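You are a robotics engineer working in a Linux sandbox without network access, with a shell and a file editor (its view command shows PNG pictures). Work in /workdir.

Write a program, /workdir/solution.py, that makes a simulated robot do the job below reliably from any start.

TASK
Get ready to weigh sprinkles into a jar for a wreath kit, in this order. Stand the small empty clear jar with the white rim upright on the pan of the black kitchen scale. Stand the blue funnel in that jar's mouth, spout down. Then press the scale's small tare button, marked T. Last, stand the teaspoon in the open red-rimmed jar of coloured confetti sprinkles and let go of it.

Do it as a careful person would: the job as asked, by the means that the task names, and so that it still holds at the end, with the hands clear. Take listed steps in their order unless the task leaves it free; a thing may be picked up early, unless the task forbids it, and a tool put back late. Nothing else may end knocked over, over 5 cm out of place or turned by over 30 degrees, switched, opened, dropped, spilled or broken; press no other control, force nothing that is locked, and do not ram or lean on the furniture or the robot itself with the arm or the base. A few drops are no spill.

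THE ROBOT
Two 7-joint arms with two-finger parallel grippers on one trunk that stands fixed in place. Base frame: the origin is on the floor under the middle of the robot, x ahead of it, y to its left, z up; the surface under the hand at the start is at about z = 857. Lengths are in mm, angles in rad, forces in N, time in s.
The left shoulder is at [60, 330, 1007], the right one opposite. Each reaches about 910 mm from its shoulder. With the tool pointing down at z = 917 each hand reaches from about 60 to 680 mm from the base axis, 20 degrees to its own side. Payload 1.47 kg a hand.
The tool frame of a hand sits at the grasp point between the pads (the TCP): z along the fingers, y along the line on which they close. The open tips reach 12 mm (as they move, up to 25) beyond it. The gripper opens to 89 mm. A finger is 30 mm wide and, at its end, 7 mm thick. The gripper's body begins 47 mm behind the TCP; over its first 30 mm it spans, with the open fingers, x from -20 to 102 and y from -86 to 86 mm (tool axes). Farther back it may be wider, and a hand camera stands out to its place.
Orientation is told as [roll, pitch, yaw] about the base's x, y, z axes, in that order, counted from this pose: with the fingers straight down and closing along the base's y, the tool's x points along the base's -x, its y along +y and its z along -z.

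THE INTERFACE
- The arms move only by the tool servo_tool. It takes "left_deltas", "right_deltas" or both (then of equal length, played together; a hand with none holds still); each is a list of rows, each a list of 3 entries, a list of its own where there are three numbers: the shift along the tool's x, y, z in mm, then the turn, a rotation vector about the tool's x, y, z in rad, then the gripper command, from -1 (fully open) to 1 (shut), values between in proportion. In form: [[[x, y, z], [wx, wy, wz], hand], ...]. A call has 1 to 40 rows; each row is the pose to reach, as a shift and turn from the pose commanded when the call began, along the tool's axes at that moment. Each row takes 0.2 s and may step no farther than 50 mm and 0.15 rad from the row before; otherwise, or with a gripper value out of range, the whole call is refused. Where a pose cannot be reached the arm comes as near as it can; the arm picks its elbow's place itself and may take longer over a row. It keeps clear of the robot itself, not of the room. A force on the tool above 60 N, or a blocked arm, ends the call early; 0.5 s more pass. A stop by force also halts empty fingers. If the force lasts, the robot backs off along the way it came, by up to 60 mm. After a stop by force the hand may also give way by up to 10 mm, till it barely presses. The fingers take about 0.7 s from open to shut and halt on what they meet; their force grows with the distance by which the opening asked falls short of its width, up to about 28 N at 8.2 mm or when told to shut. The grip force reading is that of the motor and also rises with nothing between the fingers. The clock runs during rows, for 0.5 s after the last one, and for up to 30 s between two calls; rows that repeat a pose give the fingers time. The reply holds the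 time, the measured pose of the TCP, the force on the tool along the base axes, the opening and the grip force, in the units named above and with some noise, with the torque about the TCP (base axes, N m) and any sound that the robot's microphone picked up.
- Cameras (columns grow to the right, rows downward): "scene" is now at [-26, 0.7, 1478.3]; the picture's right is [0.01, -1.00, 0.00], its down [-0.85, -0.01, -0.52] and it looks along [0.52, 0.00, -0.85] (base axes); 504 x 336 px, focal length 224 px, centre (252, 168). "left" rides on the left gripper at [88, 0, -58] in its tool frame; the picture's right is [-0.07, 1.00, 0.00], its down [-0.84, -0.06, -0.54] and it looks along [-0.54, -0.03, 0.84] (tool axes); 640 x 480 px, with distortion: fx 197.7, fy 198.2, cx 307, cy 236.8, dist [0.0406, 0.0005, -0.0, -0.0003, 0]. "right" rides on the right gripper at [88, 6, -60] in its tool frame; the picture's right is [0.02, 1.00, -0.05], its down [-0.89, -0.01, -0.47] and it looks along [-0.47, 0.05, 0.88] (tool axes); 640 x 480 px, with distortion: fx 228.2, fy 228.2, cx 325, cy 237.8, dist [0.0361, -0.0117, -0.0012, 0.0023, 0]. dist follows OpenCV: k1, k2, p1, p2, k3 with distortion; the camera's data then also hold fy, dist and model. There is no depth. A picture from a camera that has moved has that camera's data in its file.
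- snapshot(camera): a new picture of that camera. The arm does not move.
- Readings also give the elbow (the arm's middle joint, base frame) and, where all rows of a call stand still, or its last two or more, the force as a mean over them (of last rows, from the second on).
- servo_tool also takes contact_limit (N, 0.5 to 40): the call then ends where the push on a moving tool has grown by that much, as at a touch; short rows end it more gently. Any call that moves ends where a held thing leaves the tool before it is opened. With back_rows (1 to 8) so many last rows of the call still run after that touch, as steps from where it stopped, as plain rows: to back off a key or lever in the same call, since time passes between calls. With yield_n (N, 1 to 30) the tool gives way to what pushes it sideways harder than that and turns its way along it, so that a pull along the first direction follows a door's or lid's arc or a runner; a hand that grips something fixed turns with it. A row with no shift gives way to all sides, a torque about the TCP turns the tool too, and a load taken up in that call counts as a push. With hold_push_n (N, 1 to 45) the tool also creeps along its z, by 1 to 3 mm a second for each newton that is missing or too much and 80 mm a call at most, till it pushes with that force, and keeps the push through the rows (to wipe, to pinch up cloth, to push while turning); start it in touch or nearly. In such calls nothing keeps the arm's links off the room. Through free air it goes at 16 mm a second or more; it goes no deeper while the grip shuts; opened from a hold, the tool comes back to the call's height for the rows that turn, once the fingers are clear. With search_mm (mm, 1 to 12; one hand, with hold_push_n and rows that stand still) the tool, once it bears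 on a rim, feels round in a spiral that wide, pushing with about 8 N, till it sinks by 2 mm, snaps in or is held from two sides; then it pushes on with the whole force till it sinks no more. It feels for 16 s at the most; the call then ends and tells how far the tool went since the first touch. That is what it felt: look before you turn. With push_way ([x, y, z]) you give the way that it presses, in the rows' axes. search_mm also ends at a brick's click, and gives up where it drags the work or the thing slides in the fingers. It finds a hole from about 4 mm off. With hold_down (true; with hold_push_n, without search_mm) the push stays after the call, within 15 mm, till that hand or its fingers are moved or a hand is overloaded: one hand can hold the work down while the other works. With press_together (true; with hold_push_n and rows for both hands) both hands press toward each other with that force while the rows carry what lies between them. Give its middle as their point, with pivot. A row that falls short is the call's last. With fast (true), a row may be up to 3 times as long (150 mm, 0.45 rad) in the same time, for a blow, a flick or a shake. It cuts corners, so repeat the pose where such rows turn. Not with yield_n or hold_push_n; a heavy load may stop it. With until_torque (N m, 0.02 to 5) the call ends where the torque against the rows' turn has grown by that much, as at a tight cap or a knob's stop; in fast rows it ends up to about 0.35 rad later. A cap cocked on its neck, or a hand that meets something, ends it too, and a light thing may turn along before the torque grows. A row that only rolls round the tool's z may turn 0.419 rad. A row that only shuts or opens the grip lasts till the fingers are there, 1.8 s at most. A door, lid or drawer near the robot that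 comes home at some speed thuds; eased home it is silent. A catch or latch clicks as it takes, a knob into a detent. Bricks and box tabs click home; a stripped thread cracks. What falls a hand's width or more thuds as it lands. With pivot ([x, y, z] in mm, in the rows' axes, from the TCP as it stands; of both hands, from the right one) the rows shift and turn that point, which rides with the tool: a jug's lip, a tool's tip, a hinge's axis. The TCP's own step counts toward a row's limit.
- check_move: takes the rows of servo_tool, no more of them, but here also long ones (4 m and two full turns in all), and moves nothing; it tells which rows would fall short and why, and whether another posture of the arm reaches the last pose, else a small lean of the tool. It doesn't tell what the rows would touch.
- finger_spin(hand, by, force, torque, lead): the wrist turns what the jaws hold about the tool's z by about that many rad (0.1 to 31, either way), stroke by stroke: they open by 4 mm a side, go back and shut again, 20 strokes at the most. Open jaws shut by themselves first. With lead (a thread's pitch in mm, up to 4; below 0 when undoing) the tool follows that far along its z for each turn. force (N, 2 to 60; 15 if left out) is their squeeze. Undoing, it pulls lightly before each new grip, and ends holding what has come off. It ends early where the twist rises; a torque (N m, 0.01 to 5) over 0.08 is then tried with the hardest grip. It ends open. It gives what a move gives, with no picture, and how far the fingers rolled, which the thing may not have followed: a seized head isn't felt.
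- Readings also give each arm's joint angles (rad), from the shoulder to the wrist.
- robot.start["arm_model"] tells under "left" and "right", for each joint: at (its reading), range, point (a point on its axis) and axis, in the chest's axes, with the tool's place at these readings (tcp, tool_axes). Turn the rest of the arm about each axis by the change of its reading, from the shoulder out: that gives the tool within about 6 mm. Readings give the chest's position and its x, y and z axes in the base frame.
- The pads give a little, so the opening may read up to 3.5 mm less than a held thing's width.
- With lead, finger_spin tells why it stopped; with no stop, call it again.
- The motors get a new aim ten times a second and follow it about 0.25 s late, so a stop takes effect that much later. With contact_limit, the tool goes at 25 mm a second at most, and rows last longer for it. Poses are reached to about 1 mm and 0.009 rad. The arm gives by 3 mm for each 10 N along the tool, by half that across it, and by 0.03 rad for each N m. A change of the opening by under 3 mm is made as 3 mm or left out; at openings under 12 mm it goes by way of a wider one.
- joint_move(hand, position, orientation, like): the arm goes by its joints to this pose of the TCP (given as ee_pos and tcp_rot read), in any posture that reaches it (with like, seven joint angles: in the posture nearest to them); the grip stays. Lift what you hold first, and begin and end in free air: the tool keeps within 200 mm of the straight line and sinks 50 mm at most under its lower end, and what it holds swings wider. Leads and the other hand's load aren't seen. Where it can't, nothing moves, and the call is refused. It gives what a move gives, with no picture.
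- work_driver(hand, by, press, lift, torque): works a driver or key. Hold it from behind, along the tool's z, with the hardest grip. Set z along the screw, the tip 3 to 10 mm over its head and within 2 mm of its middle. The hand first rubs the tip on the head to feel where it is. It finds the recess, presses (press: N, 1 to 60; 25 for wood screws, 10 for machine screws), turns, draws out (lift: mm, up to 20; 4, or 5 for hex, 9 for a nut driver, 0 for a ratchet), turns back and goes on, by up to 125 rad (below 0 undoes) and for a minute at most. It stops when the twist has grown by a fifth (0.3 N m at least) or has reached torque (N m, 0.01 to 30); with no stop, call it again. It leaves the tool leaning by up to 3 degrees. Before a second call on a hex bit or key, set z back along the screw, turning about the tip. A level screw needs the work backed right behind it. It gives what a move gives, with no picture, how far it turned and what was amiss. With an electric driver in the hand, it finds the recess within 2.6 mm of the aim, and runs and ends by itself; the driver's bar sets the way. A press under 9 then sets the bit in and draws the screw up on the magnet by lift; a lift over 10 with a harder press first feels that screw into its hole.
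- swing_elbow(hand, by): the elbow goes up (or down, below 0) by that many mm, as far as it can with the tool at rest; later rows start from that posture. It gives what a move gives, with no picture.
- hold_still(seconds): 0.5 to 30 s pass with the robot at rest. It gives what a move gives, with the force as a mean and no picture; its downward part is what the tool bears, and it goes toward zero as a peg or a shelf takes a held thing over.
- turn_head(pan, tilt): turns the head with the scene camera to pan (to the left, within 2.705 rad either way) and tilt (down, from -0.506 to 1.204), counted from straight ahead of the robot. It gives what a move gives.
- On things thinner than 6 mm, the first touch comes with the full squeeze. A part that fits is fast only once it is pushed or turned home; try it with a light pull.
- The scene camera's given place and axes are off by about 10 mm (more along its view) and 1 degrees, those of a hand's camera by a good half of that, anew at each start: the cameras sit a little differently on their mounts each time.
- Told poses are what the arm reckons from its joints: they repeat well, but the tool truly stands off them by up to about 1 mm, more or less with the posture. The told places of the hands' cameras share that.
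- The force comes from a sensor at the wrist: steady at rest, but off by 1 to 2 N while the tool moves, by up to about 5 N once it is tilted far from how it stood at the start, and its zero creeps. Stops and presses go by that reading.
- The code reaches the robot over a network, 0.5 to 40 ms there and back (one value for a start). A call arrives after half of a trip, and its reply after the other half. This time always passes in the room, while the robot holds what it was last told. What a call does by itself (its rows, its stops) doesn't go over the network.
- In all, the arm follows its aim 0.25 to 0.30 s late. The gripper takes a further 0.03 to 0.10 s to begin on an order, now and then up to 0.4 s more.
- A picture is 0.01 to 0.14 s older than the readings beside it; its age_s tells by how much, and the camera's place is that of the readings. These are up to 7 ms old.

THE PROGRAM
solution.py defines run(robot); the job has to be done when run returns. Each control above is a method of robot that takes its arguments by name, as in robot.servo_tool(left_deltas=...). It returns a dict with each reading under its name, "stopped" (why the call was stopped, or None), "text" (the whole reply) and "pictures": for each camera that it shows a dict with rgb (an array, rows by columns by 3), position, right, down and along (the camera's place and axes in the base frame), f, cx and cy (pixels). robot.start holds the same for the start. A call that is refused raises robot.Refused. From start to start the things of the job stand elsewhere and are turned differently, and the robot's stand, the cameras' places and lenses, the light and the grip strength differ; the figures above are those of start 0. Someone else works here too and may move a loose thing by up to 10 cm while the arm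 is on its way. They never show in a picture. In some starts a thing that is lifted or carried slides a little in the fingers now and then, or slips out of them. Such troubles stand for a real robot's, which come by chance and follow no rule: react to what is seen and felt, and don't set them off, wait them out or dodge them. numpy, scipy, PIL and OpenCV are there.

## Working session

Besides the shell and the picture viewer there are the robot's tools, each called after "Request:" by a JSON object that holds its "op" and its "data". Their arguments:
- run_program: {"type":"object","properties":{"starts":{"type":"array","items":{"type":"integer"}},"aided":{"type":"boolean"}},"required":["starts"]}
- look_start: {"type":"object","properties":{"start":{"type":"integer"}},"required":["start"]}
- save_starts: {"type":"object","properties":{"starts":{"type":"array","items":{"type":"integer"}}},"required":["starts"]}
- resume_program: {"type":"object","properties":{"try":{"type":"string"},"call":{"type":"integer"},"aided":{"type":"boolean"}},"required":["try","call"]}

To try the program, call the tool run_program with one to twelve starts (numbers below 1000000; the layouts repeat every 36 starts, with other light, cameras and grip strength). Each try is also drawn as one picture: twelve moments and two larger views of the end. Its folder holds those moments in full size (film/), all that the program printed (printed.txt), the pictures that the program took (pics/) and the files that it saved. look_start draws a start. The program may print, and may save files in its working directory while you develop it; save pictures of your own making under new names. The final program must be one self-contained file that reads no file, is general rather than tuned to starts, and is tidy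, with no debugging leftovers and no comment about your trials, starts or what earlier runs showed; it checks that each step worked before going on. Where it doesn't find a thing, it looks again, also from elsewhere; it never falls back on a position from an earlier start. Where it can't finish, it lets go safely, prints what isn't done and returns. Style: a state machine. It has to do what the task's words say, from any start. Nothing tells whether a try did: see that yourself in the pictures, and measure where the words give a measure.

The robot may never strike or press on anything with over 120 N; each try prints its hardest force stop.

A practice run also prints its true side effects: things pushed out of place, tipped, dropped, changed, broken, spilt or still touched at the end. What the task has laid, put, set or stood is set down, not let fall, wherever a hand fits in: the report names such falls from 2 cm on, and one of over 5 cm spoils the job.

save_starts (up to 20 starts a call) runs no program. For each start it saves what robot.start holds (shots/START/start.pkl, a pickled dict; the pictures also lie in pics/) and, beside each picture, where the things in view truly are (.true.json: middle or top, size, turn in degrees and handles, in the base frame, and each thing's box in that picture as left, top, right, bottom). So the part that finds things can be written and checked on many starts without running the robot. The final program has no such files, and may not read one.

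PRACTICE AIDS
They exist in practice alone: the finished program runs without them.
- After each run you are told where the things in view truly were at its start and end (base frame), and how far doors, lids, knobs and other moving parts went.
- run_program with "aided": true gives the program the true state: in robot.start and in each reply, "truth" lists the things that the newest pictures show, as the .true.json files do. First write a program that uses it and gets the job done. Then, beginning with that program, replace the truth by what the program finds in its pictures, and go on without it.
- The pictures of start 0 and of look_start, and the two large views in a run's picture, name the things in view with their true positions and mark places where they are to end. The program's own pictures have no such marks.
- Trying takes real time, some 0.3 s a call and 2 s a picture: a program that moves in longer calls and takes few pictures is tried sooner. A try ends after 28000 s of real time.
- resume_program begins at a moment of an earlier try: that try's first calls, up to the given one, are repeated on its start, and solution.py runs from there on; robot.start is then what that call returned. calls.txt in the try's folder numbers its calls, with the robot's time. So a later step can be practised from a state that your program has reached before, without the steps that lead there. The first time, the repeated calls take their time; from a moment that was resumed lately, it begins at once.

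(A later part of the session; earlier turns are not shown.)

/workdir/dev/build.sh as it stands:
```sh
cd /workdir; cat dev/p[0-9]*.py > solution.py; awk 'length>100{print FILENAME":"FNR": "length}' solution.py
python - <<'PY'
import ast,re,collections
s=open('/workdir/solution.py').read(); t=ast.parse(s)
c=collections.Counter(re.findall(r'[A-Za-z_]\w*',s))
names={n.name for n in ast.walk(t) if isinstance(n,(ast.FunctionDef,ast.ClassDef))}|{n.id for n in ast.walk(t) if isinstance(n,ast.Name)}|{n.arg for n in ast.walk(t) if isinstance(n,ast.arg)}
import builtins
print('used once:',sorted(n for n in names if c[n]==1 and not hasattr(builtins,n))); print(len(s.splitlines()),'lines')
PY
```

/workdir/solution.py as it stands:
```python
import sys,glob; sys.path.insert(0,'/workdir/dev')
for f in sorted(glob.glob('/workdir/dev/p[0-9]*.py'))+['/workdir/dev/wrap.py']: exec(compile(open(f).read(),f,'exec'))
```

```bash
cd /workdir && sh dev/build.sh && sed -n 1,470p solution.py
```

```text
used once: ['__matmul__', 'give_up', 'hand_over', 'place_funnel', 'place_jar', 'place_spoon', 'recover', 'review', 'right_jar', 'survey', 'take_funnel', 'take_jar', 'take_spoon', 'take_tipped_jar']
1821 lines
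"""Sets up jar, funnel, tare and teaspoon for weighing sprinkles, as a state machine."""

import contextlib
import copy
import enum
import itertools
from dataclasses import dataclass, replace

import cv2
import numpy as np
from scipy import ndimage, optimize, spatial
from scipy.spatial.transform import Rotation

UP = np.array([0.0, 0.0, 1.0])
TOOL_DOWN = np.diag([-1.0, 1.0, -1.0])
FULL_OPENING = 89.0
DEG = np.pi / 180
STILL = 10.0  # a thing that is seen within so many mm of its place has not been moved
MAT_GREY = 140.0  # pictures are balanced so that the cutting mat has this grey
TABLE_GREEN = (40, 46, 40)

# Shapes of the things in their own axes, in mm.
MAT_THICKNESS = 2.0
JAR_RADIUS, JAR_HEIGHT, RIM_HEIGHT = 26.0, 60.0, 47.5  # both jars; origin at the foot
SCALE_HALF, SCALE_HEIGHT = np.array([85.0, 110.0]), 18.0  # origin in the middle of the top
PAN, PAN_HALF = np.array([0.0, 18.0, 0.0]), np.array([73.0, 70.0])
DISPLAY, DISPLAY_HALF = np.array([0.0, -86.0, 0.0]), np.array([30.3, 12.3])
BUTTON = np.array([55.0, -86.0, 2.5])
FUNNEL_RADIUS, FUNNEL_NECK, FUNNEL_LENGTH = 57.5, 70.0, 125.0  # z from the mouth to the spout
FUNNEL_FLARE = 36 * DEG
SPOON_PROFILE = ((-70, -45, 20, 30, 70), (1.5, 3.0, 13.0, 11.0, 7.0))  # height along x, bowl at +x
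SPOON_TIP = np.array([70.0, 0.0, 7.0])


class Setback(Exception):
    """A step did not work out; the state machine looks again and retries."""


class NoWay(Setback):
    """No way was found for a move, so the arm did not make it."""


class Missing(Setback):
    """A thing was looked for all over the table and not found."""


# ---------------------------------------------------------------- geometry

def unit(v):
    return v / np.linalg.norm(v, axis=-1, keepdims=True)


def heading(angle):
    return np.array([np.cos(angle), np.sin(angle), 0.0])


def bearing(v):
    return float(np.arctan2(v[1], v[0]))


def wrap(angle):
    return (angle + np.pi) % (2 * np.pi) - np.pi


def turn(rotation_vector):
    return Rotation.from_rotvec(rotation_vector).as_matrix()


def angle_between(a, b):
    return float(np.arccos(np.clip(unit(a) @ unit(b), -1, 1)))


def swing(a, b):
    """The smallest rotation that takes direction a to direction b."""
    normal = np.cross(a, b)
    return turn(normal / (np.linalg.norm(normal) + 1e-12) * angle_between(a, b))


def level_distance(a, b):
    return float(np.hypot(a[0] - b[0], a[1] - b[1]))


def at_height(point, z):
    return np.array([point[0], point[1], z])


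def axes_from(z, x_hint):
    """Axes as columns, with the given z and with x as near to the hint as can be."""
    z = unit(z)
    y = unit(np.cross(z, x_hint))
    return np.column_stack([np.cross(y, z), y, z])


def leaning_tool(azimuth, lean):
    """Tool axes with the fingers leaning towards the azimuth and the camera on that side."""
    return axes_from(np.sin(lean) * heading(azimuth) - np.cos(lean) * UP,
                     np.cos(lean) * heading(azimuth) + np.sin(lean) * UP)


@dataclass(frozen=True)
class Pose:
    p: np.ndarray
    R: np.ndarray

    def __matmul__(self, other):
        return Pose(self.p + self.R @ other.p, self.R @ other.R)

    def inverse(self):
        return Pose(-self.R.T @ self.p, self.R.T)

    def apply(self, points):
        return np.asarray(points, float) @ self.R.T + self.p

    def shifted(self, offset):
        return Pose(self.p + offset, self.R)

    def backed(self, distance):
        return self.shifted(-distance * self.R[:, 2])

    def turned(self, rotation, about):
        return Pose(about + rotation @ (self.p - about), rotation @ self.R)


# ---------------------------------------------------------------- kinematics

class Chain:
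    """Forward and inverse kinematics of one arm, for many postures at once."""

    # Spheres (x, y, z, radius) in the tool's axes that cover wrist, gripper and camera.
    HAND = np.array([[0, 0, -250, 55], [0, 0, -200, 50], [0, 0, -155, 50], [0, 17, -112, 38],
                     [0, -17, -112, 38], [0, 25, -68, 30], [0, -25, -68, 30], [-38, 0, -98, 30],
                     [55, 0, -105, 20], [88, 0, -76, 27]], float)

    def __init__(self, model, chest):
        self.at = np.array(model["at"])
        self.low, self.high = np.array(model["range"]).T
        self.points = chest.apply(model["point"])
        self.axes = unit(np.array(model["axis"])) @ chest.R.T
        self.tool = chest @ Pose(np.array(model["tcp"]), np.array(model["tool_axes"]).T)
        self.shoulder = self.points[0]

    def forward(self, q):
        """TCP positions, tool axes, joint points and joint axes for postures q (n by 7)."""
        rotation = np.broadcast_to(np.eye(3), (len(q), 3, 3))
        shift = np.zeros((len(q), 3))
        points, axes = [], []
        for point, axis, change in zip(self.points, self.axes, (q - self.at).T):
            points.append(rotation @ point + shift)
            axes.append(rotation @ axis)
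            rotation = rotation @ turn(change[:, None] * axis)
            shift = points[-1] - rotation @ point
        return (rotation @ self.tool.p + shift, rotation @ self.tool.R,
                np.stack(points, 1), np.stack(axes, 1))

    def solve(self, poses, seeds, steps=30):
        """Postures for the poses, each reached from its seed, and which of them are exact."""
        goal_p = np.array([pose.p for pose in poses])
        goal_R = np.array([pose.R for pose in poses])
        q = np.array(seeds, float)
        for _ in range(steps):
            p, R, points, axes = self.forward(q)
            twist = Rotation.from_matrix(goal_R @ R.transpose(0, 2, 1)).as_rotvec()
            error = np.concatenate([(goal_p - p) / 300, twist], 1)
            columns = np.concatenate([np.cross(axes, p[:, None] - points) / 300, axes], 2)
            normal = columns.transpose(0, 2, 1) @ columns + 1e-3 * np.eye(6)
            step = (columns @ np.linalg.solve(normal, error[..., None]))[..., 0]
            step /= np.maximum(1, np.abs(step).max(1, keepdims=True) / 0.4)
            q = np.clip(q + step, self.low + 0.03, self.high - 0.03)
        return q, np.abs(error).max(1) < 3e-3

    def seeds(self, pose):
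        """Elbow-up postures that face the pose, with the wrist turned in several ways."""
        facing = bearing(pose.backed(200).p - self.shoulder) * self.axes[0][2]
        return [[facing + swivel, -0.4, -swivel, 1.7, roll, 1.3, spin]
                for swivel, roll in ((0, 0), (0.7, 0), (-0.7, 0), (0, 1.4), (0, -1.4))
                for spin in (-2.0, 0.0, 2.0)]

    def spheres(self, q, opening=FULL_OPENING):
        """Centres (n by m by 3) and radii of spheres that cover the arm from elbow to knuckles."""
        p, R, points, _ = self.forward(q)
        knuckles = [[0, side * (28 + 0.38 * opening), -48 - 0.18 * opening, 24] for side in (-1, 1)]
        shape = np.vstack([self.HAND, knuckles])
        hand = p[:, None] + shape[:, :3] @ R.transpose(0, 2, 1)
        share = np.linspace(0, 1, 5)[None, :, None]
        forearm = points[:, 3:4] * (1 - share) + points[:, 4:5] * share
        return (np.concatenate([forearm, hand], 1),
                np.concatenate([[80, 80, 70, 65, 65], shape[:, 3]]))

    def strain(self, q):
        """How awkward the postures are: near the joints' ends, stretched out or elbow low."""
        margin = np.minimum(q - self.low, self.high - q)
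        _, _, points, _ = self.forward(q)
        reach = np.linalg.norm(points[:, 4] - self.shoulder, axis=1)
        elbow_height = points[:, 3, 2] - self.shoulder[2]
        return ((np.maximum(0, 1 - margin / 0.45) ** 2).sum(1) * 6
                + (np.maximum(0, reach - 600) / 30) ** 2
                + (np.maximum(0, 260 - reach) / 40) ** 2
                + (np.maximum(0, 120 - elbow_height) / 80) ** 2
                + 0.3 * q[:, 2] ** 2 + 0.1 * q[:, 4] ** 2)


def post_distance(points, posts):
    """How far each point is from the nearest of some upright cylinders."""
    distance = np.full(points.shape[:-1], np.inf)
    for centre, radius, top in posts:
        aside = np.linalg.norm(points[..., :2] - centre[:2], axis=-1) - radius
        above = points[..., 2] - top
        distance = np.minimum(distance, np.hypot(np.maximum(aside, 0), np.maximum(above, 0)))
    return distance


@dataclass
class Room:
    """What an arm keeps clear of: a floor, posts (centre, radius, top) and the other arm."""
    floor: float
    posts: list
    other_centres: np.ndarray
    other_radii: np.ndarray

    def clearance(self, centres, radii):
        gap = np.minimum(centres[..., 2] - self.floor, post_distance(centres, self.posts)) - radii
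        for centre, radius in zip(self.other_centres, self.other_radii):
            gap = np.minimum(gap, np.linalg.norm(centres - centre, axis=-1) - radius - radii)
        return gap.min(-1)


def between(a, b, share):
    twist = Rotation.from_matrix(a.R.T @ b.R).as_rotvec()
    return Pose(a.p + share * (b.p - a.p), a.R @ turn(share * twist))


def turn_between(a, b):
    return float(Rotation.from_matrix(a.R.T @ b.R).magnitude())


def rate_routes(chain, routes, opening, room, near, from_near):
    """Cost and first posture of each route, a list of poses joined by straight moves."""
    seeds = [[near] if from_near else [near, *chain.seeds(route[0])] for route in routes]
    each = len(seeds[0])
    first, exact = chain.solve([route[0] for route in routes for _ in range(each)],
                               np.concatenate(seeds))
    detour = 0.02 * ((first - near) ** 2).sum(1) + np.minimum(np.abs(first - near).max(1), 0.6)
    rank = (chain.strain(first) + detour + 1e3 * ~exact).reshape(-1, each)
    kept = min(each, 5)
    chosen = (np.argsort(rank)[:, :2 * kept:2] + each * np.arange(len(routes))[:, None]).ravel()
    first, cost = first[chosen], np.where(exact[chosen], 0, np.inf)
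    q = first
    stops = [(0, 0, 0)] + [(k, k + 1, share) for k in range(len(routes[0]) - 1)
                           for share in (0.25, 0.5, 0.75, 1)]
    for a, b, share in stops:
        poses = [between(route[a], route[b], share) for route in routes]
        q, exact = chain.solve([pose for pose in poses for _ in range(kept)], q, 7)
        gap = room.clearance(*chain.spheres(q, opening))
        crowding = (np.maximum(0, 25 - gap) / 12) ** 2
        cost = np.maximum(cost, np.where(exact & (gap > 0), chain.strain(q) + crowding, np.inf))
    cost = (cost + detour[chosen]).reshape(-1, kept)
    best = cost.argmin(1)
    return cost.min(1), first.reshape(-1, kept, 7)[np.arange(len(routes)), best]


# ---------------------------------------------------------------- the robot

class Link:
    """Calls the robot and keeps its newest readings."""

    def __init__(self, robot):
        self.robot = robot
        self.readings = dict(robot.start)

    def call(self, control, **arguments):
        try:
            reply = getattr(self.robot, control)(**arguments)
        except self.robot.Refused as refusal:
            raise NoWay(f"{control} was refused: {refusal}") from refusal
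        self.readings.update(reply)
        return reply


@dataclass
class Load:
    """A held thing."""
    name: str
    grasp: Pose  # the thing in the tool's axes
    widths: tuple  # least and greatest opening of fingers that hold it properly
    taken_at: Pose
    use: enum.Enum  # the state that goes on with it
    retries: int = 3
    slipped: bool = False


class Arm:
    """One arm with its gripper and its camera."""

    def __init__(self, link, side):
        self.link, self.side = link, side
        start = link.readings
        chest = Pose(np.array(start["chest position"]), np.array(start["chest axes"]).T)
        self.chain = Chain(start["arm_model"][side], chest)
        self.opening = FULL_OPENING
        self.mount_error = np.zeros(6)
        self.cast = np.ones(3)
        self.load = None

    def reading(self, name):
        return np.array(self.link.readings[f"{self.side}_{name}"], float)

    @property
    def pose(self):
        rotation = Rotation.from_euler("xyz", self.reading("tcp_rot")).as_matrix()
        return Pose(self.reading("ee_pos"), rotation @ TOOL_DOWN)

    @property
    def posture(self):
        return self.reading("joint angles")

    @property
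    def width(self):
        return float(self.reading("grip_width"))

    def command(self, control, **arguments):
        """Runs a control and checks the load; returns why the control was stopped, if it was."""
        stopped, load = self.link.call(control, **arguments)["stopped"], self.load
        if load and ("left the tool" in str(stopped)
                     or not load.widths[0] < self.width < load.widths[1]):
            load.slipped = True
            raise Setback(f"the {load.name} slipped from the {self.side} hand")
        return stopped

    def look(self):
        self.command("hold_still", seconds=0.5)
        picture = self.link.call("snapshot", camera=self.side)["pictures"][self.side]
        return View(picture, self.mount_error, self.pose, self.width, self.cast)

    def servo(self, steps, **options):
        """Plays rows given as (shift, turn, opening); returns why they were stopped, if so."""
        rows = [[[float(v) for v in shift], [float(v) for v in twist],
                 float(np.clip(1 - 2 * opening / FULL_OPENING, -1, 1))]
                for shift, twist, opening in steps]
        return self.command("servo_tool", **{f"{self.side}_deltas": rows}, **options)

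    def slide(self, goal, step=30.0, turn_step=0.11, **options):
        """Moves straight to the goal; returns why it stopped short, if it did."""
        change = self.pose.inverse() @ goal
        twist = Rotation.from_matrix(change.R).as_rotvec()
        count = max(np.linalg.norm(change.p) / step, np.linalg.norm(twist) / turn_step)
        shares = np.linspace(0, 1, min(int(count) + 2, 40))[1:]
        return self.servo([(s * change.p, s * twist, self.opening) for s in [*shares, 1]],
                          **options)

    def move(self, goal, **options):
        stopped = self.slide(goal, **options)
        if stopped or np.linalg.norm(self.pose.p - goal.p) > 8:
            raise Setback(f"the {self.side} hand fell short of its goal ({stopped})")

    def grip(self, opening, rows=1):
        """Drives the fingers to an opening, the more slowly the more rows it takes."""
        still = np.zeros(3)
        openings = np.linspace(self.width, opening, rows + 1)[1:]
        self.opening = opening
        self.servo([(still, still, value) for value in [*openings, opening]])

    def swing_to(self, goal, posture):
        """Goes to the goal by the joints."""
        angles = Rotation.from_matrix(goal.R @ TOOL_DOWN).as_euler("xyz")
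        stopped = self.command("joint_move", hand=self.side, position=goal.p.tolist(),
                               orientation=angles.tolist(), like=posture.tolist())
        if stopped:
            raise Setback(f"the {self.side} arm was stopped on its way ({stopped})")


# ---------------------------------------------------------------- pictures

@dataclass
class Sheet:
    """A square level sheet in the room, sampled like a picture: columns along x, rows along y."""
    centre: np.ndarray
    reach: float
    pitch: float

    @property
    def size(self):
        return 2 * int(self.reach / self.pitch) + 1

    def to_room(self, pixels):
        offset = (np.asarray(pixels, float) - self.size // 2) * self.pitch
        return self.centre + np.concatenate([offset, np.zeros_like(offset[..., :1])], -1)

    def points(self):
        return self.to_room(np.stack(np.meshgrid(*[np.arange(self.size)] * 2), -1))


class View:
    """A picture with its camera; for a hand camera also the tool's pose and opening."""

    def __init__(self, picture, mount_error=np.zeros(6), tool=None, opening=0.0, cast=1.0):
        self.rgb = np.clip(np.rint(picture["rgb"] / cast), 0, 255).astype(np.uint8)
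        self.picture, self.tool, self.opening = picture, tool, opening
        self.matrix = np.array([[picture["f"], 0, picture["cx"] - 0.5],
                                [0, picture.get("fy", picture["f"]), picture["cy"] - 0.5],
                                [0, 0, 1]], float)
        self.distortion = np.array(picture.get("dist", np.zeros(5)), float)
        self.told = Pose(np.array(picture["position"], float),
                         axes_from(np.array(picture["along"]), np.array(picture["right"])))
        self.camera = self.told @ Pose(mount_error[:3], turn(mount_error[3:]))

    def corrected(self, mount_error, cast):
        return View(self.picture, mount_error, self.tool, self.opening, cast)

    def project(self, points):
        """Pixels of points in the room; far outside the picture for what the lens can't see."""
        local = (np.asarray(points, float) - self.camera.p) @ self.camera.R
        depth = np.maximum(local[..., 2], 1e-3)
        x, y = local[..., 0] / depth, local[..., 1] / depth
        limit = np.maximum(1, np.hypot(x, y) / 2.2)
        x, y = x / limit, y / limit
        k1, k2, p1, p2, k3 = self.distortion
        r2 = x * x + y * y
        gain = 1 + r2 * (k1 + r2 * (k2 + r2 * k3))
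        bent = np.stack([x * gain + 2 * p1 * x * y + p2 * (r2 + 2 * x * x),
                         y * gain + 2 * p2 * x * y + p1 * (r2 + 2 * y * y)], -1)
        bent *= np.minimum(limit, 20)[..., None]
        return bent * self.matrix.diagonal()[:2] + self.matrix[:2, 2]

    def local_rays(self, pixels):
        flat = cv2.undistortPointsIter(np.asarray(pixels, float).reshape(-1, 1, 2), self.matrix,
                                       self.distortion, None, None,
                                       (cv2.TERM_CRITERIA_COUNT, 20, 0))[:, 0]
        return unit(np.column_stack([flat, np.ones(len(flat))]))

    def on_level(self, pixels, z):
        """Where the rays through the pixels meet the level z."""
        rays = self.local_rays(pixels) @ self.camera.R.T
        return self.camera.p + rays * ((z - self.camera.p[2]) / np.minimum(rays[:, 2:], -1e-6))

    def sample(self, image, points, border=0):
        """Values of an image of this view at points in the room (an array n by m by 3)."""
        pixels = self.project(points).astype(np.float32)
        return cv2.remap(image, pixels[..., 0], pixels[..., 1], cv2.INTER_LINEAR,
                         borderValue=border)

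    def unhidden(self):
        """Mask of the pixels that the hand's own fingers and body don't cover."""
        mask = np.full(self.rgb.shape[:2], 255, np.uint8)
        if self.tool is None:
            return mask
        half, tip = self.opening / 2, 27 - 12 * (self.opening / FULL_OPENING) ** 2
        boxes = [((-22, 22), (-95, 95), (-75, -45))]
        for side in (-1, 1):
            boxes += [((-18, 18), (side * (half - 2), side * (half + 13)), (-50, tip)),
                      ((-20, 20), (side * (half - 2), side * (half + 27)), (-60, tip - 40)),
                      ((-20, 20), (side * (half - 2), side * (half + 50)), (-65, tip - 54))]
        for box in boxes:
            corners = self.project(self.tool.apply(list(itertools.product(*box))))
            cv2.fillConvexPoly(mask, cv2.convexHull(corners.astype(np.int32)), 0)
        return mask

    def table_only(self, edge):
        """A copy of the view with all that lies beyond the table's edge painted like the table."""
        rows, columns = np.indices(self.rgb.shape[:2])
        points = self.on_level(np.dstack([columns, rows]), edge.p[2])
        view = copy.copy(self)
        view.rgb = self.rgb.copy()
        view.rgb[edge.inverse().apply(points)[:, 0].reshape(rows.shape) < 2] = TABLE_GREEN
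        return view

    def from_above(self, sheet):
        """The picture laid onto a sheet, and the mask of what of the sheet it shows."""
        layers = self.sample(np.dstack([self.rgb, self.unhidden()]), sheet.points())
        return np.ascontiguousarray(layers[..., :3]), layers[..., 3] == 255
```

```bash
cd /workdir && sed -n 470,940p solution.py
```

```text
def grey(rgb):
    return rgb.astype(np.float32).mean(-1)


def blur(image, sigma):
    return cv2.GaussianBlur(image, (0, 0), sigma)


def disc(radius):
    return cv2.getStructuringElement(cv2.MORPH_ELLIPSE, (2 * int(round(radius)) + 1,) * 2)


def mat_from_above(view, level):
    """A sheet under the camera, the picture on it, and the mask of the pale cutting mat."""
    sheet = Sheet(at_height(view.camera.p, level), 380, 1.0)
    rgb, seen = view.from_above(sheet)
    pale = seen & (grey(rgb) > 0.6 * np.percentile(grey(rgb)[seen], 88))
    return sheet, rgb, pale, seen


def colour_cast(views, level):
    """The camera's tint and gain, taken from the grey of the mat."""
    colours = [rgb[pale] for _, rgb, pale, _ in (mat_from_above(view, level) for view in views)]
    return np.median(np.concatenate(colours), axis=0) / MAT_GREY


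def mat_features(view, level):
    """SIFT features of the mat seen from above: their places, camera rays and descriptors."""
    sheet, rgb, pale, seen = mat_from_above(view, level)
    mat = cv2.morphologyEx(pale.astype(np.uint8), cv2.MORPH_CLOSE, disc(16))
    mask = mat & cv2.erode(seen.astype(np.uint8), disc(6))
    sift = cv2.SIFT_create(nfeatures=2500, contrastThreshold=0.015)
    keys, descriptors = sift.detectAndCompute(grey(rgb).astype(np.uint8), mask)
    if len(keys) < 20:
        raise Setback("a picture shows too little of the mat")
    places = sheet.to_room([key.pt for key in keys])
    return places, view.local_rays(view.project(places)), descriptors


def matched_rays(views, level):
    """For features that two views share: the views' numbers and the rays in each camera."""
    features = [mat_features(view, level) for view in views]
    pairs, rays = [], []
    for i, j in itertools.combinations(range(len(views)), 2):
        (places_i, rays_i, marks_i), (places_j, rays_j, marks_j) = features[i], features[j]
        near = spatial.distance.cdist(places_i, places_j) < 45
        for found in cv2.BFMatcher().knnMatch(marks_i, marks_j, 2, near.astype(np.uint8)):
            if len(found) == 2 and found[0].distance < min(0.65 * found[1].distance, 220):
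                pairs.append((i, j))
                rays.append((rays_i[found[0].queryIdx], rays_j[found[0].trainIdx]))
    return np.array(pairs), np.array(rays)


def mat_gaps(views, level):
    """A function of mount error and level: how far apart two views put each shared feature."""
    pairs, rays = matched_rays(views, level)
    if len(pairs) < 60:
        raise Setback("the pictures of the mat share too few features")
    places = np.array([view.told.p for view in views])[pairs]
    axes = np.array([view.told.R for view in views])[pairs]

    def gaps(mount_error, z):
        origins = places + axes @ mount_error[:3]
        ways = np.einsum("nkij,nkj->nki", axes, rays @ turn(mount_error[3:]).T)
        hits = origins + ways * (z - origins[..., 2:]) / ways[..., 2:]
        return (hits[:, 0] - hits[:, 1])[:, :2]

    return gaps


def calibrate(view_sets, level):
    """The error of each hand camera's mount and the mat's height, from their views of the mat."""
    cameras = [mat_gaps(views, level) for views in view_sets]
    expected = np.array([0, 0, 0, 0, 0, 0] * len(cameras) + [level])
    spread = np.array([5, 5, 5, 0.01, 0.01, 0.01] * len(cameras) + [20])

    def gaps(guess):
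        errors = guess[:-1].reshape(-1, 6)
        return [camera(error, guess[-1]) for camera, error in zip(cameras, errors)]

    def misfit(guess):
        return np.concatenate([np.concatenate(gaps(guess)).ravel(), (guess - expected) / spread])

    guess = expected
    for tolerance in (6.0, 2.0, 0.8):
        guess = optimize.least_squares(misfit, guess, x_scale=spread, loss="cauchy",
                                       f_scale=tolerance).x
    if any((np.linalg.norm(gap, axis=1) < 1.5).sum() < 40 for gap in gaps(guess)):
        raise Setback("the pictures of the mat do not agree")
    return guess[:-1].reshape(-1, 6), float(guess[-1])


def table_edge(views, level):
    """The table's near edge, where all views turn green: a pose on it, with x across the table."""
    x, y = np.meshgrid(np.arange(80.0, 360.0, 2), np.arange(-400.0, 401.0, 20))
    images = [np.where(view.unhidden() > 0,
                       np.log((view.rgb[..., 1] + 8.0) / (view.rgb[..., 0] + 8.0)), np.nan)
              for view in views]
    edges = []
    for yaw in np.arange(-15, 15.1, 0.5) * DEG:
        points = Pose(level * UP, turn(yaw * UP)).apply(np.dstack([x, y, 0 * x]))
        green = np.vstack([view.sample(image, points, np.nan)
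                           for view, image in zip(views, images)])
        rise = np.nan_to_num(np.clip(green[:, 4:] - green[:, :-4], -0.1, 0.1)).mean(0)
        edges.append((rise.max(), x[0, 2 + rise.argmax()], yaw))
    _, distance, yaw = max(edges)
    return Pose(distance * heading(yaw) + level * UP, turn(yaw * UP))


# ---------------------------------------------------------------- finding flat patterns

class Pattern:
    """Probes in a thing's own axes: at each, a feature is stronger than at two points beside it.

    The probes come in parts, and a match is as good as its weakest part.
    """

    def __init__(self, parts, feature, contrast, pitch, turns=1):
        self.parts, self.feature, self.contrast = parts, feature, contrast
        self.pitch, self.turns = pitch, turns
        self.probes = np.concatenate(parts)

    def image(self, view, distance, sharpness):
        """The feature, smoothed to suit the distance, and NaN where the hand is in the way."""
        per_mm = view.matrix[0, 0] / distance
        image = blur(self.feature(view.rgb) / self.contrast, max(0.4, sharpness * per_mm))
        return np.where(view.unhidden() > 0, image, np.nan).astype(np.float32)

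    @staticmethod
    def evidence(on, one, other):
        return cv2.patchNaNs(np.clip(on - np.maximum(one, other), -0.5, 1), 0)

    def search(self, view, centre, reach, allowed):
        """Score (up to 1) and pose of the best match at an allowed place on the centre's level."""
        height = float(np.median(self.probes[..., 2]))
        margin = int(np.abs(self.probes[..., :2]).max() * 1.42 / self.pitch) + 2
        inner = Sheet(centre, reach, self.pitch)
        outer = Sheet(centre + height * UP, (inner.size // 2 + margin + 0.5) * self.pitch,
                      self.pitch)
        image = self.image(view, view.camera.p[2] - outer.centre[2], 0.45 * self.pitch)
        flat = view.sample(image, outer.points(), np.nan)
        barred = ~allowed(inner.points())

        def scores(part):
            corners = np.rint(part[..., :2] / self.pitch).astype(int) + margin
            return sum(self.evidence(*(flat[y:y + inner.size, x:x + inner.size] for x, y in probe))
                       for probe in corners) / len(part)

        best = (-np.inf, None)
        for yaw in np.linspace(0, 2 * np.pi, self.turns, endpoint=False):
            rotation = turn(yaw * UP)
            weakest = np.min([scores(part @ rotation.T) for part in self.parts], axis=0)
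            _, top, _, pixel = cv2.minMaxLoc(weakest - barred)
            if top > best[0]:
                best = (top, Pose(inner.to_room(pixel), rotation))
        return best

    def score(self, view, image, pose):
        return min(float(self.evidence(*view.sample(image, pose.apply(part), np.nan).T).mean())
                   for part in self.parts)

    def refine(self, view, pose):
        """Score and pose of the best match close to a pose, on the same level."""
        image = self.image(view, np.linalg.norm(view.camera.p - pose.p), 0.5)

        def moved(change):
            return Pose(pose.p + [change[0], change[1], 0], turn(change[2] / 60 * UP) @ pose.R)

        def misfit(change):
            on, one, other = view.sample(image, moved(change).apply(self.probes), np.nan).T
            return -np.nansum(np.arcsinh(on - one) + np.arcsinh(on - other))

        simplex = np.vstack([np.zeros(3), 1.5 * np.eye(3)])
        change = optimize.minimize(misfit, np.zeros(3), method="Nelder-Mead",
                                   options={"initial_simplex": simplex, "xatol": 0.05}).x
        return self.score(view, image, moved(change)), moved(change)


def brightness(rgb):
    return np.log(grey(rgb) + 8)


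def not_black(rgb):
    return np.minimum(brightness(rgb[..., 2:]), np.log(0.55 * MAT_GREY))


def redness(rgb):
    colour = rgb.astype(np.float32) + 8
    return np.log(colour[..., 0] / np.maximum(colour[..., 1], colour[..., 2]))


def unless_red(rgb, feature):
    return np.where(blur((redness(rgb) > 0.35).astype(np.float32), 4) > 0.35, np.nan, feature)


def whiteness(rgb):
    return unless_red(rgb, np.maximum(brightness(rgb[..., 1:]), np.log(0.4 * MAT_GREY)))


def sheen(rgb):
    """Steel is lighter or warmer than the green table; the mat and what is blue count as table."""
    red, green, blue = np.moveaxis(rgb.astype(np.float32) + 8, -1, 0)
    patches, _ = ndimage.label(grey(rgb) > 0.54 * MAT_GREY)
    mat = (patches > 0) & (np.bincount(patches.ravel())[patches] > 5000)
    steel = 0.6 * brightness(rgb) + 2.5 * np.log(red / green)
    return unless_red(rgb, np.where(mat | (blur(blue / red, 1) > 1.15), 2.1, steel))


def circle(radius, z, count=32):
    angles = np.linspace(0, 2 * np.pi, count, endpoint=False)
    return np.column_stack([radius * np.cos(angles), radius * np.sin(angles), np.full(count, z)])


def rim_probes():
    return np.stack([circle(radius, RIM_HEIGHT) for radius in (22.5, 18.0, 27.0)], 1)


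def edge_probes(centre, half_size, step, counts):
    """Probes along a rectangle that is brighter inside, or outside where step is below 0."""
    probes = []
    for axis, side in itertools.product((0, 1), (-1, 1)):
        normal, along = side * np.eye(3)[axis], np.eye(3)[1 - axis]
        for share in np.linspace(-0.75, 0.75, counts[axis]):
            edge = centre + half_size[axis] * normal + share * half_size[1 - axis] * along
            probes.append([edge - step * normal, edge + step * normal, edge + step * normal])
    return np.array(probes)


def line_probes(points, offsets):
    points, offsets = np.array(points, float), np.array(offsets, float)
    return np.stack([points, points + offsets, points - offsets], 1)


def scale_probes():
    """Two parts: the scale's outline, and its display, logo and button."""
    logo = [[x, 90, 0] for x in np.linspace(-18, 18, 6)]
    return [edge_probes(np.zeros(3), SCALE_HALF + 4, -11, (6, 5)),
            np.concatenate([edge_probes(DISPLAY, DISPLAY_HALF, 4.5, (3, 6)),
                            line_probes(logo, [0, 10, 0]),
                            line_probes([BUTTON] * 2, [[9, 0, 0], [0, 9, 0]])])]


def spoon_probes():
    """Three parts: along the spoon's handle, round its bowl and at its ends."""
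    def point(x, y):
        return [x, y, np.interp(x, *SPOON_PROFILE)]

    stations = [(x, np.interp(x, (-70, 20), (8.5, 6.5))) for x in np.linspace(-65, 17, 18)]
    stations += zip(np.linspace(-62, 10, 12), itertools.cycle((11, 14, 17, 20)))
    handle = [[point(x, 0), point(x, aside), point(x, -aside)] for x, aside in stations]
    bowl = [[point(47 + (19 + out) * np.cos(angle), (10.5 + out) * np.sin(angle))
             for out in (0, 9, 12)] for angle in np.linspace(-2.5, 2.5, 16)]
    ends = [[point(x, 0), point(-76, 0), point(-80, 0)] for x in (-66, -62)]
    ends += [[point(x, y), point(76, y), point(80, y)] for x in (50, 56, 62) for y in (-4, 4)]
    return [np.array(part) for part in (handle, bowl, ends)]


WHITE_RIM = Pattern([rim_probes()], whiteness, 0.08, 1.0)
RED_RIM = Pattern([rim_probes()], redness, 0.25, 1.5)
SCALE_TOP = Pattern(scale_probes(), not_black, 0.35, 3.0, 90)
SCALE_DISPLAY = Pattern([edge_probes(DISPLAY, DISPLAY_HALF, 1.4, (6, 12))], brightness, 0.5, 1.0)
SPOON = Pattern(spoon_probes(), sheen, 0.25, 2.0, 90)
HANDLE = Pattern([SPOON.probes[:12]], sheen, 0.25, 2.0)


def arch_scores(view, image, centres, yaw):
    """How well (up to 1) the lit upper half of a white rim on its edge fits at each centre."""
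    ring = circle(22.5, 0, 30)
    arch = ring[ring[:, 0] > 0] @ axes_from(heading(yaw), UP).T
    points = centres[:, None] + arch
    aside = 4.5 * unit(np.cross(np.cross(heading(yaw), arch), points - view.camera.p))
    samples = (view.sample(image, points + side * aside, np.nan) for side in (0, 1, -1))
    return Pattern.evidence(*samples).mean(1)


def haze_score(view, jar):
    """How clearly (up to 1) what lies behind a clear jar at that pose turns towards mid grey."""
    axis, sight = jar.R[:, 2], unit(jar.p - view.camera.p)
    across = unit(np.cross(axis, sight))
    bulge = np.cross(across, axis) * np.copysign(1, axis @ sight)
    rays = [np.cos(angle) * bulge + np.sin(angle) * across for angle in np.linspace(-0.9, 0.9, 8)]
    edge = [(JAR_RADIUS * ray, -axis) for ray in rays]
    edge += [(z * axis + side * JAR_RADIUS * across, side * across)
             for z in np.linspace(4, 36, 8) for side in (-1, 1)]
    probes = [[jar.p + point + step * outward for step in (-3, 3)] for point, outward in edge]
    inside, outside = view.sample(blur(grey(view.rgb), 0.6), probes).T - MAT_GREY / 2
    fading = np.clip((outside - inside) * np.sign(outside) / 0.3, -abs(outside), abs(outside))
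    return float(fading.sum() / (np.abs(outside).sum() + 50))


def find_tipped_jar(views, near, allowed):
    """Score (up to 1) and pose of a clear jar that all views show lying near a point."""
    images = [WHITE_RIM.image(view, view.camera.p[2] - near[2], 0.5) / 1.5 for view in views]
    ridges = [cv2.morphologyEx(np.nan_to_num(image), cv2.MORPH_TOPHAT, disc(4)) for image in images]
    tops = np.vstack([view.on_level(np.argwhere(ridge > 1)[:, ::-1], near[2] + JAR_RADIUS + 22.5)
                      for view, ridge in zip(views, ridges)])
    centres = tops[(np.linalg.norm(tops - near, axis=1) < 200) & allowed(tops)] - 22.5 * UP
    centres = centres[::len(centres) // 4000 + 1]
    best = (0.0, None)
    for yaw in np.arange(0, 180, 4) * DEG if len(centres) else ():
        scores = np.mean([arch_scores(*seen, centres, yaw) for seen in zip(views, images)], axis=0)
        for k, side in itertools.product(np.argsort(-scores)[:5], (-1, 1)):
            jar = Pose(centres[k], axes_from(side * heading(yaw), UP)).backed(RIM_HEIGHT)
            score = (2 * scores[k] + np.mean([haze_score(view, jar) for view in views])) / 3
            best = max(best, (score, jar), key=lambda found: found[0])
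    return best


def spoon_over(foot, azimuth, tilt, tip):
    """A spoon, bowl down and tilted, with its tip at a place in a jar's turned axes."""
    facing = turn(azimuth * UP)
    axes = facing @ turn([0, 90 * DEG - tilt, 0])
    return Pose(foot + facing @ tip - axes @ SPOON_TIP, axes)


def handle_score(view, foot):
    """How well (up to 1) a light or dark streak fits a handle that leans out of the jar there."""
    spoons = [spoon_over(foot, azimuth * DEG, tilt * DEG, [18, aside, 2])
              for azimuth in range(0, 360, 4) for tilt in (28, 33, 38) for aside in (-5, 0, 5)]
    image = HANDLE.image(view, view.camera.p[2] - foot[2] - 90, 0.7)
    return max(HANDLE.score(view, shade, spoon) for shade in (image, -image) for spoon in spoons)


def rim_gap(view, foot):
    """How deep (up to about 1) the deepest narrow gap in the red rim of the jar there is."""
    red = np.where(view.unhidden() > 0, view.rgb[..., 0] - view.rgb[..., 1].astype(float), np.nan)
    rings = np.stack([foot + circle(radius, RIM_HEIGHT, 120) for radius in (21.5, 22.5, 23.5)])
    rim = ndimage.gaussian_filter1d(view.sample(red, rings, np.nan).mean(0), 0.8, mode="wrap")
    dips = np.nan_to_num(np.minimum(np.roll(rim, 7), np.roll(rim, -7)) - rim)
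    return float(dips.max() / max(10, np.median(np.nan_to_num(rim))))


def display_reads_zero(view, scale):
    """Whether the display is down to a single digit; None if it is hidden or in a glare."""
    x, y = np.meshgrid(np.arange(-27, 27.1, 0.5), np.arange(-9, 9.1, 0.5))
    points = scale.apply(DISPLAY + np.dstack([x, y, 0 * x]))
    shade = view.sample(grey(view.rgb), points)
    ink = 1 - shade / np.percentile(shade, 80)
    frame = view.sample(grey(view.rgb), scale.apply(edge_probes(DISPLAY, DISPLAY_HALF, 4, (3, 9))))
    if (view.sample(view.unhidden(), points).min() < 255 or (ink > 0.3).mean() > 0.45
            or frame[:, 1].max() > 0.8 * np.median(shade)):
        return None
    columns = np.sort(ink, axis=0)[-6:].mean(0)
    written = x[0][columns > 0.55 * columns.max()]
    return bool(written.max() - written.min() < 34)


# ---------------------------------------------------------------- finding the funnel

FUNNEL_PARTS = [np.vstack([circle(FUNNEL_RADIUS, 0, 48), circle(FUNNEL_RADIUS, 4.5, 48),
                           circle(8.3, FUNNEL_NECK, 12)]),
                np.vstack([circle(8, FUNNEL_NECK, 12), circle(6, FUNNEL_LENGTH, 12)])]
FUNNEL_MIDDLE = np.array([0.0, 0.0, 45.0])
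FUNNEL_TIP = np.array([0.0, 0.0, FUNNEL_LENGTH])


def blue_mask(view):
    colour = blur(view.rgb.astype(np.float32), 0.7) + 4
    blue = (colour[..., 2] > 1.5 * colour[..., 0]) & (colour[..., 2] > 1.3 * colour[..., 1])
    return cv2.morphologyEx(blue.astype(np.uint8), cv2.MORPH_CLOSE, disc(1))


def funnel_silhouette(view, pose):
    mask = np.zeros(view.rgb.shape[:2], np.uint8)
    for part in FUNNEL_PARTS:
        pixels = np.rint(view.project(pose.apply(part))).astype(np.int32)
        cv2.fillConvexPoly(mask, cv2.convexHull(pixels), 1)
    return mask


class Outline:
    """A blue patch of a view, with the rays along its free edge."""

    def __init__(self, view, patch):
        self.view = view
        self.free = view.unhidden() > 0
        contours, _ = cv2.findContours(patch.astype(np.uint8), cv2.RETR_EXTERNAL,
                                       cv2.CHAIN_APPROX_NONE)
        self.patch = cv2.drawContours(np.zeros(patch.shape, np.uint8), contours, -1, 1, -1) > 0
        edge = np.concatenate([np.zeros((0, 1, 2), int), *contours])[:, 0]
        edge = edge[ndimage.binary_erosion(self.free)[edge[:, 1], edge[:, 0]]]
        self.rays = view.local_rays(edge[::len(edge) // 200 + 1]) if len(edge) > 40 else None

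    @classmethod
    def around(cls, view, pose):
        """The blue that overlaps a funnel at that pose."""
        labels, _ = ndimage.label(blue_mask(view))
        overlaps = np.bincount(labels[funnel_silhouette(view, pose) > 0], minlength=1)
        return cls(view, np.isin(labels, np.flatnonzero(overlaps[1:] > 25) + 1))

    def gaps(self, pose):
        """How far, in mm, each ray passes outside a funnel at that pose."""
        gaps = []
        for part in FUNNEL_PARTS:
            local = (self.view.camera.inverse() @ pose).apply(part)
            flat = local[:, :2] / np.maximum(local[:, 2:], 1)
            hull = local[cv2.convexHull(flat.astype(np.float32), returnPoints=False)[:, 0]]
            normals = unit(np.cross(np.roll(hull, -1, 0), hull))
            gaps.append((self.rays @ normals.T).max(1) * np.linalg.norm(local.mean(0)))
        return np.min(gaps, 0) + 0.3

    def overlap(self, pose):
        model = (funnel_silhouette(self.view, pose) > 0) & self.free
        patch = self.patch & self.free
        return (model & patch).sum() / max(1, (model | patch).sum())


def fit_funnel(outlines, guess, play=(8.0, 0.15)):
    """Agreement (up to 1) and pose of the funnel that fits the outlines best near a guess."""
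    outlines = [outline for outline in outlines if outline.rays is not None]
    if not outlines:
        return 0.0, guess
    middle = guess.apply(FUNNEL_MIDDLE)
    spread = np.concatenate([np.broadcast_to(play[0], 3), [play[1]] * 2])

    def moved(change):
        change = change * spread
        return guess.turned(turn(guess.R[:, :2] @ change[3:]), middle).shifted(change[:3])

    def gaps(change):
        return np.concatenate([outline.gaps(moved(change)) for outline in outlines])

    def misfit(change, tolerance):
        gap = gaps(change) / tolerance
        return np.concatenate([tolerance * np.sign(gap) * np.sqrt(np.log1p(gap ** 2)), 2 * change])

    change = np.zeros(5)
    for tolerance in (8.0, 2.5, 1.0):
        change = optimize.least_squares(misfit, change, args=(tolerance,), max_nfev=25,
                                        ftol=1e-4).x
    overlap = np.mean([outline.overlap(moved(change)) for outline in outlines])
    return float(overlap + np.mean(np.abs(gaps(change)) < 2.5)) / 2, moved(change)


def with_tab(outline, pose):
    """The pose turned about the funnel's axis so that its x points to the tab."""
    view = outline.view
    track = pose.apply(circle(FUNNEL_RADIUS + 12, 1, 72))[None]
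    body = cv2.dilate(funnel_silhouette(view, pose), disc(2))
    shown = view.sample((outline.free & (body == 0)).astype(np.uint8), track)[0]
    blue = view.sample(blue_mask(view), track)[0]
    evidence = np.where(shown, 2.0 * blue - 1, 0) + 0.05 * circle(1, 0, 72)[:, 0]
    best = np.argmax(ndimage.gaussian_filter1d(evidence, 1.0, mode="wrap"))
    return Pose(pose.p, pose.R @ turn(best * 5 * DEG * UP))


def find_funnel(view, table, allowed):
    """Agreement and pose of a funnel that stands or lies on the table at an allowed place."""
    labels, count = ndimage.label(blue_mask(view))
    areas = np.bincount(labels.ravel())
    for label in sorted(range(1, count + 1), key=lambda k: -areas[k])[:4]:
        outline = Outline(view, labels == label)
        pixel = np.argwhere(outline.patch).mean(0)[::-1]
        spot = at_height(view.on_level(pixel, table + 25)[0], table)
        if areas[label] < 400 or outline.rays is None or not allowed(spot):
            continue
        agreement, pose = fit_funnel([outline], Pose(spot, np.eye(3)), ((30, 30, 0.5), 0.002))
        if agreement < 0.85:
            spot = view.on_level(pixel, table + 45)[0]
            for azimuth in np.arange(0, 360, 45) * DEG:
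                axis = np.cos(22 * DEG) * heading(azimuth) - np.sin(22 * DEG) * UP
                lying = Pose(at_height(spot - 28 * axis, table + 55), axes_from(axis, -UP))
                other = fit_funnel([outline], lying, ((30, 30, 5), 0.4))
                if other[0] > agreement + 0.02:
                    agreement, pose = other
        if agreement > 0.7:
            return agreement, with_tab(outline, pose)
    return 0.0, None
```

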